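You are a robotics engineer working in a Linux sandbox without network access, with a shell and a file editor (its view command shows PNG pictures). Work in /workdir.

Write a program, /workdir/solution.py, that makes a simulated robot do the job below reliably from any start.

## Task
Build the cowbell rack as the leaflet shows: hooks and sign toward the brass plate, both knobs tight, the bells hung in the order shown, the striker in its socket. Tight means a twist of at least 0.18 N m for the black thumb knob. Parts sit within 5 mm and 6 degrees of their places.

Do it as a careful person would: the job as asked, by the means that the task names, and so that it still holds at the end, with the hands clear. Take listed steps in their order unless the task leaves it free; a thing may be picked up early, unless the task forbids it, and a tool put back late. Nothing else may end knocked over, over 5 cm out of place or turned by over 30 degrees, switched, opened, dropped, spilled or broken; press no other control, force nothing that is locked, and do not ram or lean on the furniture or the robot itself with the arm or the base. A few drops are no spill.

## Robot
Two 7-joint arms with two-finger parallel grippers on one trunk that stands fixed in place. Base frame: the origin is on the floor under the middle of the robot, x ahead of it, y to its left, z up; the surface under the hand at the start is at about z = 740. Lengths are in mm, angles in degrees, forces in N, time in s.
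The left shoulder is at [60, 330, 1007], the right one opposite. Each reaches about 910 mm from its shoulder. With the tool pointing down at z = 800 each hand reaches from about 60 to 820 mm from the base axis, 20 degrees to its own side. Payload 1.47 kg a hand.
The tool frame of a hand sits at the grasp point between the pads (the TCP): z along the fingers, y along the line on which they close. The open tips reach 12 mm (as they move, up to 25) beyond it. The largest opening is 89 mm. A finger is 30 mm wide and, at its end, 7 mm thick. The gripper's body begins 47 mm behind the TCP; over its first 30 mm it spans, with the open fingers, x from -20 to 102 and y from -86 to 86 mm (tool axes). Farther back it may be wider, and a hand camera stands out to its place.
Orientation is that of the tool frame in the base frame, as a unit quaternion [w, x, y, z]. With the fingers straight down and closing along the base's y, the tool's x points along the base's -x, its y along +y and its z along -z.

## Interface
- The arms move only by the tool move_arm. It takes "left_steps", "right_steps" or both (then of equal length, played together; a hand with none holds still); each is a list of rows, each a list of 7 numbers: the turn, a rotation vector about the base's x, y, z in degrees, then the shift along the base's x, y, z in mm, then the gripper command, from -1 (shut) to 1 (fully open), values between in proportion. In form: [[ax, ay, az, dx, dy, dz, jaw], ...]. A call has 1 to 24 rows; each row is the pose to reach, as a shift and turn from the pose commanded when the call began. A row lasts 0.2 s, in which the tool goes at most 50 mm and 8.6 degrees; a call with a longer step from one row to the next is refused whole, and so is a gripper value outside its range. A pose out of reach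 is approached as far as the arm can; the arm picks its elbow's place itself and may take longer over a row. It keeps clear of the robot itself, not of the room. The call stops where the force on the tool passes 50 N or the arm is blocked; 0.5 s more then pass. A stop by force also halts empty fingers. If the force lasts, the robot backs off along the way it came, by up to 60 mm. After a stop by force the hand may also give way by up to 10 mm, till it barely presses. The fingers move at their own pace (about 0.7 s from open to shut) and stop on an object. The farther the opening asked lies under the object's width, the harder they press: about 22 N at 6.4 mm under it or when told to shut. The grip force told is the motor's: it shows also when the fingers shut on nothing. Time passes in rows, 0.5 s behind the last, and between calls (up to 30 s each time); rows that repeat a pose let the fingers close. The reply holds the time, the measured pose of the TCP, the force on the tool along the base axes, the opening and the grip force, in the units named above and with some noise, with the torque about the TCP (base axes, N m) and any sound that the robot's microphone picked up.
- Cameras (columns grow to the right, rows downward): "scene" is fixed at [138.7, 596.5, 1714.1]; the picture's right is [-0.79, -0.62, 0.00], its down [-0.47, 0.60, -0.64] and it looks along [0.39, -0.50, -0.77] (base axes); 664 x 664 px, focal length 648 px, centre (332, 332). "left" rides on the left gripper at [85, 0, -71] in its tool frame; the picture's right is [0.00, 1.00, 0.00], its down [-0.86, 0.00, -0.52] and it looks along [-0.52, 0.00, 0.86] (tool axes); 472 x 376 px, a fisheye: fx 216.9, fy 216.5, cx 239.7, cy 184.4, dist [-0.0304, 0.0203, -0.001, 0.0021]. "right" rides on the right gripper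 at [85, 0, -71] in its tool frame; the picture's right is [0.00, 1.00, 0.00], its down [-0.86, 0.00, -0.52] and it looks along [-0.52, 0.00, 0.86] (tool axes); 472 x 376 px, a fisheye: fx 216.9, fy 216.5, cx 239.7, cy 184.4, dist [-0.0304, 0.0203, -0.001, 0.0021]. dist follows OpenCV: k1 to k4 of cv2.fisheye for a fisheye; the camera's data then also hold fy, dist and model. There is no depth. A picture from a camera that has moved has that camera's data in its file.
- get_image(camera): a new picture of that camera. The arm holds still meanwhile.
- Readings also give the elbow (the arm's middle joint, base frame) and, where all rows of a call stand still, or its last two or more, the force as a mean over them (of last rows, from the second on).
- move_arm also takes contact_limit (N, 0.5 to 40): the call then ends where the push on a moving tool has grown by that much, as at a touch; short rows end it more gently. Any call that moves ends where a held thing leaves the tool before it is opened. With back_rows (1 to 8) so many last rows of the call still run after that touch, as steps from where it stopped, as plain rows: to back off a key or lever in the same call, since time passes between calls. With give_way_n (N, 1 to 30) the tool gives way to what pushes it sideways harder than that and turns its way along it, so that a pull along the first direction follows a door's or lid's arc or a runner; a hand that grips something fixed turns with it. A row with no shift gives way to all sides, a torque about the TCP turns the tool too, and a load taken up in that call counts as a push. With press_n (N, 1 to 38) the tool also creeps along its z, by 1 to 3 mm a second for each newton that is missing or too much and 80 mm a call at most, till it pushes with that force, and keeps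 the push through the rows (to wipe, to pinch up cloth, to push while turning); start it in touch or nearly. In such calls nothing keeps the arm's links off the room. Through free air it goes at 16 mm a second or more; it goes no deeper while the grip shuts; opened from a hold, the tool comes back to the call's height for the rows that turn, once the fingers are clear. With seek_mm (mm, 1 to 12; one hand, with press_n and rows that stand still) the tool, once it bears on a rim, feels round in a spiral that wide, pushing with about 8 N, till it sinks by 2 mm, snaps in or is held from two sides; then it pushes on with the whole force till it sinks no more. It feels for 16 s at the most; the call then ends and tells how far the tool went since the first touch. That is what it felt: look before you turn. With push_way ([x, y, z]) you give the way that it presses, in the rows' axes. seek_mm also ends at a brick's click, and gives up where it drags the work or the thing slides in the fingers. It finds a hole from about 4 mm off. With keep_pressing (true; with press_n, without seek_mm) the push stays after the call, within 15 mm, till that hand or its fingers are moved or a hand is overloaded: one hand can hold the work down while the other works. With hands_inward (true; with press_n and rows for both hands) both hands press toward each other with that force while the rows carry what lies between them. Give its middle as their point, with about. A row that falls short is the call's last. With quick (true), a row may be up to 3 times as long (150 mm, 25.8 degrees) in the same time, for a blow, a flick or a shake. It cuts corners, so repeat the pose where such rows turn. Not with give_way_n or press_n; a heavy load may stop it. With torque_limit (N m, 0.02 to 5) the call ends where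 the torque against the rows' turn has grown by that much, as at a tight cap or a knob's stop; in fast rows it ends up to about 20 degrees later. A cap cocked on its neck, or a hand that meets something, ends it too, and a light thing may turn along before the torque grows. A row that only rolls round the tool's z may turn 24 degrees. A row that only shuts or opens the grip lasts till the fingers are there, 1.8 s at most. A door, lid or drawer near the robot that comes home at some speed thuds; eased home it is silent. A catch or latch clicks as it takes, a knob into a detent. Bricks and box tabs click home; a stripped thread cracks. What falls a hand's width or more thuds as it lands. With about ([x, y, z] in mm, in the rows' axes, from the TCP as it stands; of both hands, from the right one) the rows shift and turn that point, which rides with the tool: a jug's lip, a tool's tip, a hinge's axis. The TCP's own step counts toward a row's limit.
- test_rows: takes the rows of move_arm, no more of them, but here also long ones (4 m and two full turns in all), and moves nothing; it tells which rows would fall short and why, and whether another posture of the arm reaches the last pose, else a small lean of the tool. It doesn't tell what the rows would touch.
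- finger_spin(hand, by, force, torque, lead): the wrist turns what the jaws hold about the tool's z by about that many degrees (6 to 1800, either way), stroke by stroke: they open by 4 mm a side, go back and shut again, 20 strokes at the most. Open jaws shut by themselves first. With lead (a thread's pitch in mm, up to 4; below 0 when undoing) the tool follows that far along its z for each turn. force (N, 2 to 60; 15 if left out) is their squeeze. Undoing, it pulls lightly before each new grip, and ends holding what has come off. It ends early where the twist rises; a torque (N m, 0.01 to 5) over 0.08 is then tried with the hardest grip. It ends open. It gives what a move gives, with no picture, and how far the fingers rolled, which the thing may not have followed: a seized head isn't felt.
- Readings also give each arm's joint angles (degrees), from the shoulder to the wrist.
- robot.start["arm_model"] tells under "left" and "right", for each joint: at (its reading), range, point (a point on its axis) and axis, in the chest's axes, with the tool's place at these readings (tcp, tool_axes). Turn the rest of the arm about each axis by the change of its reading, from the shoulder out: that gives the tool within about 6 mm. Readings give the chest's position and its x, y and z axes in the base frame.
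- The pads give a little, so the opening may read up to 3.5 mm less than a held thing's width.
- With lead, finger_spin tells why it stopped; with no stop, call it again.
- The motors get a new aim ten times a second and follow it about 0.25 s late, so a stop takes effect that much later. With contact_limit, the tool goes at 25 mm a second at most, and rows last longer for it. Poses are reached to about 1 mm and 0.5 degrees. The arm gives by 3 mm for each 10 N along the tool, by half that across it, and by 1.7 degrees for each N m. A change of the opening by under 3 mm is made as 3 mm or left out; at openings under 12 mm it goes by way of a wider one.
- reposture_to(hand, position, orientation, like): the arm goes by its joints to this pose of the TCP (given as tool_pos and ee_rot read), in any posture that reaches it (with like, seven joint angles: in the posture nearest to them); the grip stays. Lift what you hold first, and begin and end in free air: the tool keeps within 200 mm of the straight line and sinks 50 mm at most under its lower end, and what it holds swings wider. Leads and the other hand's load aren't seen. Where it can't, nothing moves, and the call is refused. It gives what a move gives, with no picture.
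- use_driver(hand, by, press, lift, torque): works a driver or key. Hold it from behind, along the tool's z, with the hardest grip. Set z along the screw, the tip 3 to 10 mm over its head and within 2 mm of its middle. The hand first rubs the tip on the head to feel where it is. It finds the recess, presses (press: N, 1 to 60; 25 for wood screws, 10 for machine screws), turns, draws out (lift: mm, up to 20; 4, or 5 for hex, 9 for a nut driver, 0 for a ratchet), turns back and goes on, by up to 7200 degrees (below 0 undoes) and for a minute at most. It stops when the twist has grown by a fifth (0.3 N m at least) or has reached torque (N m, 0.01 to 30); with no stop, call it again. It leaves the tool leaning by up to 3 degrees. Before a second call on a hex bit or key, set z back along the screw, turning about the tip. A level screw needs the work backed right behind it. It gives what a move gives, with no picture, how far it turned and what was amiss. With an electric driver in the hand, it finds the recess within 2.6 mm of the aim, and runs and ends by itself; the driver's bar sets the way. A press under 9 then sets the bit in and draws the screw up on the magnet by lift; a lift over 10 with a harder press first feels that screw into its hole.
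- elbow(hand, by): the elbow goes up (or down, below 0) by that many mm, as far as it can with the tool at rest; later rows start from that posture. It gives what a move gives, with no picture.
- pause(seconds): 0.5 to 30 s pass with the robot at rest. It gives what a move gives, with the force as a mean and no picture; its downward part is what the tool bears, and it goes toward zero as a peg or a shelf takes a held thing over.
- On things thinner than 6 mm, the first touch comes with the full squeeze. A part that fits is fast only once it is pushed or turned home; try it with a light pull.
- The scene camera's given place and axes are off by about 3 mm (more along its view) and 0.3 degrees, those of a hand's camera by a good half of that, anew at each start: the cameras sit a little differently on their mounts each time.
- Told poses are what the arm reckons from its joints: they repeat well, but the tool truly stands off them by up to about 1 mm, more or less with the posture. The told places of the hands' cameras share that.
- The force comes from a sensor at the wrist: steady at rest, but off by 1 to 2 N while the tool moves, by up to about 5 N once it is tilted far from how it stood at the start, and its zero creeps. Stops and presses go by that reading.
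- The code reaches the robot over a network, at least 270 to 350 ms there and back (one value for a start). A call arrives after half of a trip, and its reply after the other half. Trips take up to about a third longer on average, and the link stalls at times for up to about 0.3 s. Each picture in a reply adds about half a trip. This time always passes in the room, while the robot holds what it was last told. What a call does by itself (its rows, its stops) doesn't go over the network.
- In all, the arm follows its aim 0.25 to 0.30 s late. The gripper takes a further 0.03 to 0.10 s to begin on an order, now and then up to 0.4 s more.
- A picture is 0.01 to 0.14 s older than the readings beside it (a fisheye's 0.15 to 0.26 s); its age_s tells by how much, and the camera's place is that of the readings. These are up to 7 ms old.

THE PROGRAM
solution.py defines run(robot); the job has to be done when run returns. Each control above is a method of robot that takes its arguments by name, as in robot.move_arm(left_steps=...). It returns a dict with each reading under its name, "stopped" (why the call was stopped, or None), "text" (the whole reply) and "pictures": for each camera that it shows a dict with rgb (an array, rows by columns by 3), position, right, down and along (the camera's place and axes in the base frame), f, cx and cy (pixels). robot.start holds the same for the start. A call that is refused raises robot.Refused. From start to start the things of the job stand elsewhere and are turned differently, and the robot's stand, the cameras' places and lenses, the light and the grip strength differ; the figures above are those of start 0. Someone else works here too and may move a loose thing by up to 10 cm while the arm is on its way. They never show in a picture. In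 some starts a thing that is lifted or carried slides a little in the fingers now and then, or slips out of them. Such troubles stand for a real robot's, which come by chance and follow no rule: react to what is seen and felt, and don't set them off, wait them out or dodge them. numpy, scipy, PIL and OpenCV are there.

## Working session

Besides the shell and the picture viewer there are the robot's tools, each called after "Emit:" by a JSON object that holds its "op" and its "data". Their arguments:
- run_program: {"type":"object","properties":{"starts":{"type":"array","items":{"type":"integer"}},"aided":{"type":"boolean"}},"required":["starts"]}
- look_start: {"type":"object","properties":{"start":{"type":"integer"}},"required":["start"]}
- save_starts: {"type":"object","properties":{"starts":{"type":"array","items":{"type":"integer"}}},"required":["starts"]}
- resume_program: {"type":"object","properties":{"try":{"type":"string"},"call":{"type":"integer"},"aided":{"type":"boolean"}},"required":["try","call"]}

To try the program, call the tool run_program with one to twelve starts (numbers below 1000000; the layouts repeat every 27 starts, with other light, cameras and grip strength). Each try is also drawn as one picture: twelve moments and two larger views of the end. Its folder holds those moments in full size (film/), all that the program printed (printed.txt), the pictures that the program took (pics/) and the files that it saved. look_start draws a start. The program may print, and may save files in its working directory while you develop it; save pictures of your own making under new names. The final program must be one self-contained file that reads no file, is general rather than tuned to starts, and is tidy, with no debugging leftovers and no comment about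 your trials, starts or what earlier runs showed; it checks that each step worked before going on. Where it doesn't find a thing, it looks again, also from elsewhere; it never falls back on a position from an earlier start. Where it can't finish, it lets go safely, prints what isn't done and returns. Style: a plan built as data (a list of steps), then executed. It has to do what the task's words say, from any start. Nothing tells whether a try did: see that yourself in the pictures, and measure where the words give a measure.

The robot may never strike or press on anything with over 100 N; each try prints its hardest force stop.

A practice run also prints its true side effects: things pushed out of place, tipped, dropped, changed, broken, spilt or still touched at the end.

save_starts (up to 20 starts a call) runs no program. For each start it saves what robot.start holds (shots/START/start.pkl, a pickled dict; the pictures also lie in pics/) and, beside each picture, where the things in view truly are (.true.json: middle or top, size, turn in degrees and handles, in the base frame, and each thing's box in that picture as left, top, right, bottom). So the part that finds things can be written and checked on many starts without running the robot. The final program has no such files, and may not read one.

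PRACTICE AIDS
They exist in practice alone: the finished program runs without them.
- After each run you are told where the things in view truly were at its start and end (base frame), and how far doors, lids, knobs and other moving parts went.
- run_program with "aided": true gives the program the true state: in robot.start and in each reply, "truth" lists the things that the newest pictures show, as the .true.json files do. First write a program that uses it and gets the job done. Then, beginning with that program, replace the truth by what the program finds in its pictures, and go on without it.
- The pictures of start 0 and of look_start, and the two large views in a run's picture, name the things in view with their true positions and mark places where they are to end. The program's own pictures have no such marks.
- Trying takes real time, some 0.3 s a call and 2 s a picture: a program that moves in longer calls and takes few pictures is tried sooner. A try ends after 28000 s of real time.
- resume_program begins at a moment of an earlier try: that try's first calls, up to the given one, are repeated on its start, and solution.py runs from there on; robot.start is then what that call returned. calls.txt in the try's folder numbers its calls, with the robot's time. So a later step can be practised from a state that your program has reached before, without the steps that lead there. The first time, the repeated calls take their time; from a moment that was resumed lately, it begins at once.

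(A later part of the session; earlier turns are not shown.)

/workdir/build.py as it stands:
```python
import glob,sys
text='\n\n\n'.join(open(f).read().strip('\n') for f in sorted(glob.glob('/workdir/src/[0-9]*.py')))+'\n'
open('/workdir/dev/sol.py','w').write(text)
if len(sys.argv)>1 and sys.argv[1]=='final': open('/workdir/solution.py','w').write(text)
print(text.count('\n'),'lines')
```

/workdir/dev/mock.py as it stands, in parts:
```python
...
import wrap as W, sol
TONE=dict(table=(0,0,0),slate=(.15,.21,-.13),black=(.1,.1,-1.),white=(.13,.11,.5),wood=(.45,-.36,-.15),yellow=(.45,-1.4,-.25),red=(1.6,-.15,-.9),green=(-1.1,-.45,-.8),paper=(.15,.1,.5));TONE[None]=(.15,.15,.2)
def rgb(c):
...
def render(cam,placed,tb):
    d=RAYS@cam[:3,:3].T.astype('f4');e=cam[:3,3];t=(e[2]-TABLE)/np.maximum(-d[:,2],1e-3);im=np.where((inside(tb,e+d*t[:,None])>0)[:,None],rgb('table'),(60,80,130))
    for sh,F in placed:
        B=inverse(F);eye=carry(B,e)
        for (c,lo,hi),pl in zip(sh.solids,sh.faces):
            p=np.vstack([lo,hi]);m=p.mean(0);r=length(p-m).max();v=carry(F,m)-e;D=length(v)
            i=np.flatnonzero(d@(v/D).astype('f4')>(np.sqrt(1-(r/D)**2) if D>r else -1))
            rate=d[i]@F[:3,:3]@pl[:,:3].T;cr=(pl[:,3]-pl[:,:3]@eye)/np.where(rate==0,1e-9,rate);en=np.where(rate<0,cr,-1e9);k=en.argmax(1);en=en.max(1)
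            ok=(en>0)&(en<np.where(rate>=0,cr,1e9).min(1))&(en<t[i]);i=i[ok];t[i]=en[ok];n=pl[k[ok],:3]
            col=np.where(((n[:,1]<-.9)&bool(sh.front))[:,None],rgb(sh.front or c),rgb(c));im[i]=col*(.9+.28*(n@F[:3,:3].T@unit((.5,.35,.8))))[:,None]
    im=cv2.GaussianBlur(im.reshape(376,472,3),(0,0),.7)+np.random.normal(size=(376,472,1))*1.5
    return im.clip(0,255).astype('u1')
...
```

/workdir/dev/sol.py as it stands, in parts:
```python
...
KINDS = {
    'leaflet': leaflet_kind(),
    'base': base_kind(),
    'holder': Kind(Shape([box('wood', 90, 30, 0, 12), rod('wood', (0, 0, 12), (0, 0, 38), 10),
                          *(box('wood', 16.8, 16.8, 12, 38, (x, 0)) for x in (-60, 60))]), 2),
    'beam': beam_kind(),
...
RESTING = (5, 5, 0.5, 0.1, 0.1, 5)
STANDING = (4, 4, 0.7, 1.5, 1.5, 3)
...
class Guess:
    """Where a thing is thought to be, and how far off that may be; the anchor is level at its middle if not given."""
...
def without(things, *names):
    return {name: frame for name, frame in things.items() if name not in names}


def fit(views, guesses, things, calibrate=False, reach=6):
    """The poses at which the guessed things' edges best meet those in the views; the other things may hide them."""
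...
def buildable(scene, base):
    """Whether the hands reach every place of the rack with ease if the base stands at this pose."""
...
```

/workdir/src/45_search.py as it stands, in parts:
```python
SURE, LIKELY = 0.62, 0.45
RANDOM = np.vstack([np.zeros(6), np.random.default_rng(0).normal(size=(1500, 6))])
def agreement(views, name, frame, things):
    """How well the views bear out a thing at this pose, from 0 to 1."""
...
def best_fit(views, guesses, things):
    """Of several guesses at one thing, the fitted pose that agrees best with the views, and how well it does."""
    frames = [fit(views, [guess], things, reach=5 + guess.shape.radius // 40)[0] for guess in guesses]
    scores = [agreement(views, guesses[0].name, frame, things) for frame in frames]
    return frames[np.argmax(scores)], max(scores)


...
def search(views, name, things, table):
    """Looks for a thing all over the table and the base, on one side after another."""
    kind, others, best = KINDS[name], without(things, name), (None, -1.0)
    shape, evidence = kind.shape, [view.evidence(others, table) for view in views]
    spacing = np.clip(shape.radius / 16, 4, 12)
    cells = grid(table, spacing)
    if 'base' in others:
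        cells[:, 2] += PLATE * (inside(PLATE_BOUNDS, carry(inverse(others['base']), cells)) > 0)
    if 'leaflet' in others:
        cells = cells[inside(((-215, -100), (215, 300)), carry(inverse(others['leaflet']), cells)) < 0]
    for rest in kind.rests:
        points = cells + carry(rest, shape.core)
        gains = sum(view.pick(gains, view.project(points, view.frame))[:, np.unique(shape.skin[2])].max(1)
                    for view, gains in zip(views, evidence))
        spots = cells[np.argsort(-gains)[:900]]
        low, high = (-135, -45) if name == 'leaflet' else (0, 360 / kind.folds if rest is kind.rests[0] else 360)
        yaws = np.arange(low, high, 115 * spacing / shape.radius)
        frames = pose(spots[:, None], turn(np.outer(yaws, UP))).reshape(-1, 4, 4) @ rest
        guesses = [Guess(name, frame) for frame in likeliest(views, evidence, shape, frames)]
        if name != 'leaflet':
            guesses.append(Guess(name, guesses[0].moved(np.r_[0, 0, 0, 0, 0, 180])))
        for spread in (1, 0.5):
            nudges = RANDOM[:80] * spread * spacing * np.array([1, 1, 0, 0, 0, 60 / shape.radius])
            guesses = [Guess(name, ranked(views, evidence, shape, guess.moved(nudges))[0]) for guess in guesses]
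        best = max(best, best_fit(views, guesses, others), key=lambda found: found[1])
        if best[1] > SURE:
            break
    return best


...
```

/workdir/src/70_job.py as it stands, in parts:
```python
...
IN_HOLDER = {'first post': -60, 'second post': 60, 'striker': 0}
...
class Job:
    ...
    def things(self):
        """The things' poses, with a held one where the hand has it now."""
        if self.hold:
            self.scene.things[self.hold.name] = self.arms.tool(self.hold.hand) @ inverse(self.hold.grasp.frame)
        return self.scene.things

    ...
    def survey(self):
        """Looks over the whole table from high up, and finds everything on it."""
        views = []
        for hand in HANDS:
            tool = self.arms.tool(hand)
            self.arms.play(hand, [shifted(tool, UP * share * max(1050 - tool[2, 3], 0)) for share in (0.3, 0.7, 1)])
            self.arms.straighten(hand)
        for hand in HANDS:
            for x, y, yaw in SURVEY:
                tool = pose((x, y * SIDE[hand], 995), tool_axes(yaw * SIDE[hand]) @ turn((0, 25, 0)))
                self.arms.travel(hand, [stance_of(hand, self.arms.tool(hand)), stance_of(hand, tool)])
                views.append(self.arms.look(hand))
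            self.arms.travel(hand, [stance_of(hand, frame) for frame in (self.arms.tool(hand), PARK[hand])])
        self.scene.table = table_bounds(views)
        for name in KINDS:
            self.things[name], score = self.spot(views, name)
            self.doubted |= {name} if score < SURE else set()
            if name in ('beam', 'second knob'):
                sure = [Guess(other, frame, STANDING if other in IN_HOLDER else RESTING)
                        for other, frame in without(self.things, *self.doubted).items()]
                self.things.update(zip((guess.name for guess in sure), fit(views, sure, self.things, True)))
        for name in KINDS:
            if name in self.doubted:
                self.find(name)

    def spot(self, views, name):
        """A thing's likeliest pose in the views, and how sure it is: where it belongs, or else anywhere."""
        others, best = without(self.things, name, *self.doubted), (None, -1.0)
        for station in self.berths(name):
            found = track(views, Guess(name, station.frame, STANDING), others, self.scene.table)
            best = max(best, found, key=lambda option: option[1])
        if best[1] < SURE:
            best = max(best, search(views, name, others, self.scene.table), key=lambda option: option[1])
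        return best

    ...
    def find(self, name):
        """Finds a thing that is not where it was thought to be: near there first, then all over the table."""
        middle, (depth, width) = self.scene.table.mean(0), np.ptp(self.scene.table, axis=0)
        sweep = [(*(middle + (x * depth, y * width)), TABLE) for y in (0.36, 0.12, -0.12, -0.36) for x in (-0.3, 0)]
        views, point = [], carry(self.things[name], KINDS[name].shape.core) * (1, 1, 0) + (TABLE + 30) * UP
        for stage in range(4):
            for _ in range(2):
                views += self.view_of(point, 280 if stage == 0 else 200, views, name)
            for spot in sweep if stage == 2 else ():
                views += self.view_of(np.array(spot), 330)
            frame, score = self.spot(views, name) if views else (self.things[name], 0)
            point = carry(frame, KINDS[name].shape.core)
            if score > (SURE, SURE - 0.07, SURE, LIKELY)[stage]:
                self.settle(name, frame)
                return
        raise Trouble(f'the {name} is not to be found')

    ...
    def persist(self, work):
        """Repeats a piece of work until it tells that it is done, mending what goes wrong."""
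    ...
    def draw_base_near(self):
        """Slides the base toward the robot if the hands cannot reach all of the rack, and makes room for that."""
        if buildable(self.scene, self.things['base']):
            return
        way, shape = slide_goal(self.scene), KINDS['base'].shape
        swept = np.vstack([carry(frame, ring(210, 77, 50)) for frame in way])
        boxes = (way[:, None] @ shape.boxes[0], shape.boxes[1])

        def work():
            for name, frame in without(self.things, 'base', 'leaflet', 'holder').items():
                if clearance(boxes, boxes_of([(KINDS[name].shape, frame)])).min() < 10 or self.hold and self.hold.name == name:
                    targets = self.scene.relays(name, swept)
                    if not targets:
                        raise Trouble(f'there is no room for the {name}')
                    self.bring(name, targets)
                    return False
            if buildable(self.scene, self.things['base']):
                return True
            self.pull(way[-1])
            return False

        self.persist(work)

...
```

```bash
cd /workdir && python - <<'E'
s=open('/workdir/src/70_job.py').read()
a=s.index("        for name in KINDS:\n            self.things[name], score = self.spot(views, name)");b=s.index("    def spot(")
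s=s[:a]+'''        for name in KINDS:
            self.things[name], score = self.spot(views, name)
            self.doubted |= {name} if score < LIKELY - 0.05 else set()
            if name in ('base', 'beam', 'second knob'):
                guesses = [Guess(other, frame, STANDING if other in IN_HOLDER else RESTING)
                           for other, frame in without(self.things, *self.doubted).items()]
                self.things.update(zip((guess.name for guess in guesses), fit(views, guesses, self.things, True)))
        self.doubted = {name for name, frame in self.things.items() if agreement(views, name, frame, self.things) < SURE}

'''+s[b:]
s=s.replace("(SURE, SURE - 0.07, SURE, LIKELY)[stage]","(SURE, SURE - 0.05, SURE - 0.05, LIKELY)[stage]")
s=s.replace('''        if buildable(self.scene, self.things['base']):
            return
        way, shape''','''        self.persist(lambda: True)
        if buildable(self.scene, self.things['base']):
            return
        way, shape''')
open('/workdir/src/70_job.py','w').write(s)
s=open('/workdir/src/45_search.py').read()
s=s.replace("SURE, LIKELY = 0.62, 0.45","SURE, LIKELY = 0.59, 0.45")
s=s.replace('''        best = max(best, best_fit(views, guesses, others), key=lambda found: found[1])
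        if best[1] > SURE:
''','''        frame, score = best_fit(views, guesses, others)
        if score > best[1] + 0.03:
            best = frame, score
        if score > SURE + 0.1:
''')
open('/workdir/src/45_search.py','w').write(s)
s=open('/workdir/dev/mock.py').read()
s=s.replace("wood=(.45,-.36,-.15)","wood=(.45,-.4,-.1)").replace("(.9+.28*(n@","(.85+.4*(n@").replace("slate=(.15,.21,-.13)","slate=(.15,.21,-.35)")
open('/workdir/dev/mock.py','w').write(s)
E
python build.py; export OMP_NUM_THREADS=1; python dev/mock.py 6; tail -n +19 mock/6/log.txt | cut -c1-200 | head -70
```

```text
1626 lines
Not done: sign, red bell, yellow bell, green bell, white bell, striker - the sign does not go into its place
6 5 calls 223 sim 740 cpu 45 {'TROUBLE': 13, 'RELAY': 3}
[28 20s] STEP first post
[28 20s]  plan first post  left pinch (0, 0, 128) from [489.1 382.6 888.2   3.9   0.    0.1] to [603.3 296.5 896.1   2.    0.   -0. ] 
[31 21s]   track first post 1 0.75 [488.1 382.5 750.3] [-0.2 -0.1  5. ] moved [-1.   0.   0.1] [-0.2 -0.2  1. ] | truth d[1.1 0.3 1.7] yaw -86 tilt 0
[33 21s]     move_arm left {'contact_limit': 5} [487.8 382.8 888.3] F [0, 0, 0] w 40.0   
[36 21s]   track first post 1 0.74 [487.9 382.6 795.3] [-0.1 -0.1  5. ] moved [-0.1 -0.   0. ] [ 0.1  0.  -0. ] | truth d[1.2 0.2 1.7] yaw -86 tilt 0
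[36 21s]  plan first post held left pinch (0, 0, 128) from [487.8 382.8 933.3   5.   -0.2  -0.1] to [603.4 296.6 896.1   2.   -0.   -0.1] 
[40 21s]   track first post 1 0.85 [603.2 296.6 806.1] [ 0. -0.  2.] moved [-0.1 -0.  -0.1] [ 0.  0. -0.] | truth d[1.3 0.2 1.8] yaw -89 tilt 0
[40 21s]   track base 1 0.73 [586.  127.8 738.1] [ -0.   -0.1 -88. ] moved [-1.  -0.1  0.1] [-0.1 -0.  -0. ] | truth d[1.  0.2 1.9] yaw -88 tilt 0
[42 21s]     move_arm left {'contact_limit': 6} [602.4 296.9 895.9] F [0, 0, 0] w 21 the force on the tool changed  
[50 22s]   track first post 2 0.79 [603.6 296.9 758.9] [-0.  -0.1  1.2] moved [1.3 0.3 1. ] [ 0.1 -0.  -0.8] | truth d[ 0.  -0.1  0.7] yaw -89 tilt 0
[50 22s]  misfit first post 0.16 [-168.    22.3   20.1] [-0.1 -0.  89.2]
[50 22s] STEP second post
[50 22s]  plan second post  left pinch (0, 0, 128) from [607.3 391.5 888.    3.6   0.8 -10. ] to [613.2 -38.8 896.4   2.    0.3 -10.1] 
[55 23s]   track second post 1 0.53 [624.2 412.  748.5] [ 6.2 -0.9  2.9] moved [14.  10.6 -2.2] [ 6.1 -0.7 -0.6] | truth d[-14.  -10.4   4.1] yaw -86 tilt 0
[55 23s] TROUBLE the second post has moved [(array([594. , 390.4, 962.5]), [0, 0, 0, 0, 0, 0, 0], np.float64(40.0))]
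[55 23s]  plan second post  left pinch (0, 0, 128) from [622.3 398.7 885.7 -87.2  -3.7  -1.3] to [613.2 -38.8 896.4   2.    0.3 -10.1] 
[58 23s]   track second post 1 0.69 [607.5 424.2 751. ] [  8.9   8.7 -83.8] moved [-14.8   4.4   1.3] [5.1 0.8 3. ] | truth d[  0.8 -14.8   2.7] yaw -86 tilt 0
[58 23s] TROUBLE the second post has moved [(array([620.6, 403.6, 961.2]), [0, 0, 0, 0, 0, 0, 0], np.float64(40.0))]
[58 23s]  plan second post  left pinch (0, 0, 128) from [608.4 398.6 894.   95.8   1.4  -0.6] to [ 611.9  -38.9  903.8 -178.     0.3  -10.1] 
[61 23s]   track second post 1 0.79 [608.4 394.  749.3] [ 1.3 -0.9 92.9] moved [  0.6 -14.8   0.1] [-10.    0.1  -2.9] | truth d[0.2 0.1 2.7] yaw -86 tilt 0
[61 23s] TROUBLE the second post has moved [(array([607.7, 397. , 962.2]), [0, 0, 0, 0, 0, 0, 0], np.float64(40.0))]
[61 24s]  plan second post  left pinch (0, 0, 128) from [609.  392.5 887.2 -87.1  -8.6  -0.2] to [613.2 -38.8 896.4   2.    0.3 -10.1] 
[65 24s]   track second post 1 0.84 [608.6 393.  749.5] [ 0.   0.1 94.2] moved [-0.1  1.2  0.2] [-1.4 -0.2  1.2] | truth d[ 0.2 -1.2  2.5] yaw -86 tilt 0
[67 24s]     move_arm left {'contact_limit': 5} [608.7 395.  887.4] F [0, 0, 0] w 40.0   
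[70 24s]   track second post 1 0.87 [608.8 392.8 795.2] [-0.   0.1 94.2] moved [ 0.  -0.3  0.7] [ 0.  -0.1 -0. ] | truth d[ 0.1 -0.9  1.8] yaw -86 tilt 0
[70 24s]  plan second post held left pinch (0, 0, 128) from [608.7 395.  932.4 -85.8 -10.   -0.6] to [612.9 -38.8 895.7   2.    0.3 -10.1] 
[74 25s]   track second post 1 0.85 [615.  -38.8 806.5] [   0.1   -0.  -178. ] moved [-0.1 -0.  -0.1] [ 0. -0. -0.] | truth d[1.  0.1 1.9] yaw 2 tilt 0
[74 25s]   track base 1 0.74 [587.1 127.9 738.7] [ -0.2   0.1 -88. ] moved [ 0.1 -0.4  0.2] [-0.1  0.3  0.1] | truth d[-0.1  0.1  1.3] yaw -88 tilt 0
[76 25s]     move_arm left {'contact_limit': 6} [613.8 -39.  895. ] F [0, 0, 0] w 21 the force on the tool changed  
[84 26s]   track second post 2 0.82 [615.9 -39.5 759.1] [  -0.5   -0.2 -178.3] moved [ 0.8 -0.3  1.2] [-0.   0.1 -0.3] | truth d[0.2 0.3 0.6] yaw 2 tilt 0
[84 26s]  misfit second post 0.28 [167.8  23.1  19.8] [ -0.2  -0.2 -90.4]
[84 26s] STEP beam
[84 26s]  plan beam  left pinch (0, 0, 10) from [419.5  56.3 765.9 -87.   -0.1  -0. ] to [610.4 128.5 936.3 -87.8   0.   -0. ] 
[89 26s]   track beam 1 0.72 [419.4  57.4 738.4] [ -0.   -0.1 -87. ] moved [-0.1  1.2  0.1] [-0.  0. -0.] | truth d[ 0.1 -1.3  1.6] yaw -87 tilt 0
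[91 26s]     move_arm left {'contact_limit': 5} [419.4  57.4 765.9] F [0, 0, 0] w 45.99999999999999   
[94 27s]   track beam 1 0.74 [419.4  57.5 768.6] [  0.1   0.  -87. ] moved [-0.   0.   0.2] [0.1 0.  0.1] | truth d[ 0.1 -1.3  1.4] yaw -87 tilt 0
[94 27s]  plan beam held left pinch (0, 0, 10) from [419.4  57.4 795.9 -87.   -0.1  -0. ] to [610.5 128.5 936.1 -87.8  -0.1  -0. ] 
[97 27s]   track beam 1 0.74 [610.4 128.5 950.8] [ -0.   -0.  -87.8] moved [-0.  0. -0.] [-0. -0. -0.] | truth d[ 0.1 -1.3  1.4] yaw -88 tilt 0
[97 27s]   track base 1 0.78 [587.2 128.6 738.9] [ -0.1  -0.1 -88.1] moved [0.  1.4 0.1] [-0.  -0.  -0.1] | truth d[-0.3 -0.6  1.1] yaw -88 tilt 0
[99 27s]     move_arm left {'contact_limit': 6} [610.5 129.8 936.1] F [0, 0, 0] w 27 the force on the tool changed  
[106 28s]   track beam 2 0.53 [610.1 128.8 908.8] [  0.1  -0.  -87.9] moved [-0.4 -1.1  0. ] [ 0.  -0.1 -0. ] | truth d[ 0.4 -0.2  1.4] yaw -88 tilt 0
[106 28s]  misfit beam 0.12 [  0.1  22.9 170.2] [0.3 0.  0.2]
[106 28s] STEP first knob
[106 28s]  plan first knob  left pinch (0, 0, 9) from [700.3 128.9 768.7 -34.9  -0.   -0. ] to [594.8 296.3 956.8   2.1   0.   -0.1] 
[111 29s]   track first knob 1 0.78 [706.8 124.7 738.1] [ -0.    0.4 -56.7] moved [-0.8  0.9 -0.6] [  0.1   0.4 -21.8] | truth d[ 1.1 -0.7  1.9] yaw 129 tilt 0
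[111 29s] TROUBLE the first knob has moved [(array([700.3, 128.9, 805.7]), [0, 0, 0, 0, 0, 0, 0], np.float64(45.99999999999999))]
[111 29s]  plan first knob  left pinch (0, 0, 9) from [700.3 130.6 768.1 -41.7   0.2   0.3] to [594.8 296.3 956.8   2.1   0.   -0.1] 
[113 30s]   track first knob 1 0.78 [706.9 124.8 738.2] [  0.5  -0.1 137.8] moved [0.  0.1 0.1] [ 0.  -0.  -0.5] | truth d[ 1.  -0.8  1.8] yaw 129 tilt 0
[115 30s]     move_arm left {'contact_limit': 5} [700.4 130.7 768.2] F [0, 0, 0] w 45.99999999999999   
[118 30s]   track first knob 1 0.71 [706.8 124.9 768.2] [  0.2   0.  137.8] moved [-0.1  0.1  0.1] [-0.2 -0.2 -0. ] | truth d[ 1.1 -1.   1.8] yaw 129 tilt 0
[118 30s]  plan first knob held left pinch (0, 0, 9) from [700.4 130.7 798.2 -42.2   0.2   0.3] to [595.  296.4 956.8   2.1   0.    0.1] 
[122 30s]   track first knob 1 0.70 [603.8 296.7 958.9] [   0.5    0.  -177.9] moved [ 0.  -0.   0.1] [ 0.  -0.2 -0. ] | truth d[1.4 0.1 1.7] yaw 173 tilt 0
[122 31s]   track beam 1 0.66 [609.4 128.4 908.7] [  0.   -0.2 -87.8] moved [-0.7 -0.4 -0.1] [-0.1 -0.   0. ] | truth d[1.2 0.1 1.5] yaw -88 tilt 0
[124 31s]     move_arm left {'contact_limit': 4} [594.2 296.1 962.2] F [0, 0, 0] w 27 the force on the tool changed  
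[125 31s]     finger_spin left {'by': 1080, 'force': 20, 'torque': 0.25, 'lead': 1} [594.2 296.1 956.2] F [0, 0, 0] w 42 the twist at the wrist rose to the torque asked for  
[132 31s]   track first knob 2 0.74 [604.2 296.4 927.7] [  -1.5   -0.6 -177.4] moved [1.4 0.2 1.4] [-0.2  1.1  0.4] | truth d[ 0.1 -0.1  0.3] yaw 173 tilt 0
[132 31s]  misfit first knob 0.09 [-167.8    0.1   18. ] [ -0.2  -0.5 -88.1]
[132 31s] STEP second knob
[132 32s]  plan second knob  left pinch (0, 0, 9) from [413.7 418.6 766.2  14.5   0.    0. ] to [616.6 -38.8 953.7 -27.8  -0.1  -0.1] 
[137 32s]   track second knob 1 0.77 [411.9 418.5 738.4] [-0.2  0.  -4.7] moved [-1.8 -0.  -1.2] [ -0.2   0.  -19.2] | truth d[1.1 0.4 1.6] yaw 22 tilt 0
[137 32s] TROUBLE the second knob has moved [(array([413.7, 418.6, 803.2]), [0, 0, 0, 0, 0, 0, 0], np.float64(45.99999999999999))]
[137 32s]  plan second knob  left pinch (0, 0, 9) from [403.1 417.  768.4  10.3  -0.2   0. ] to [608.7 -34.6 957.2 -27.8  -0.1  -0.1] 
[139 32s]   track second knob 1 0.77 [411.8 418.7 738.4] [-0.1  0.1  9.5] moved [-0.   0.1  0. ] [ 0.   0.  -0.8] | truth d[1.1 0.3 1.6] yaw 22 tilt 0
[141 32s]     move_arm left {'contact_limit': 5} [403.  417.3 768.5] F [0, 0, 0] w 45.99999999999999   
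[144 33s]   track second knob 1 0.70 [411.6 418.6 768.2] [-0.2  0.3  9.5] moved [-0.2 -0.1 -0.2] [-0.   0.2 -0. ] | truth d[1.4 0.2 1.8] yaw 22 tilt 0
[144 33s]  plan second knob held left pinch (0, 0, 9) from [403.  417.3 798.5   9.5  -0.2   0. ] to [608.8 -34.7 957.4 -27.8  -0.2  -0.3] 
[148 33s]   track second knob 1 0.71 [616.6 -38.8 959.1] [ -0.1  -0.2 -27.9] moved [-0.1  0.  -0.1] [-0.  -0.1 -0. ] | truth d[ 1.3 -0.6  1.8] yaw -15 tilt 0
[148 33s]   track beam 1 0.61 [609.6 129.1 908.7] [  0.1  -0.  -87.9] moved [-0.8  0.1 -0.2] [ 0.1  0.  -0.1] | truth d[ 1.  -0.5  1.5] yaw -88 tilt 0
[150 33s]     move_arm left {'contact_limit': 4} [607.9 -34.7 962.5] F [0, 0, 0] w 27 the force on the tool changed  
[151 33s]     finger_spin left {'by': 1080, 'force': 20, 'torque': 0.25, 'lead': 1} [607.9 -34.7 956.4] F [0, 0, 0] w 42 the twist at the wrist rose to the torque asked for  
```

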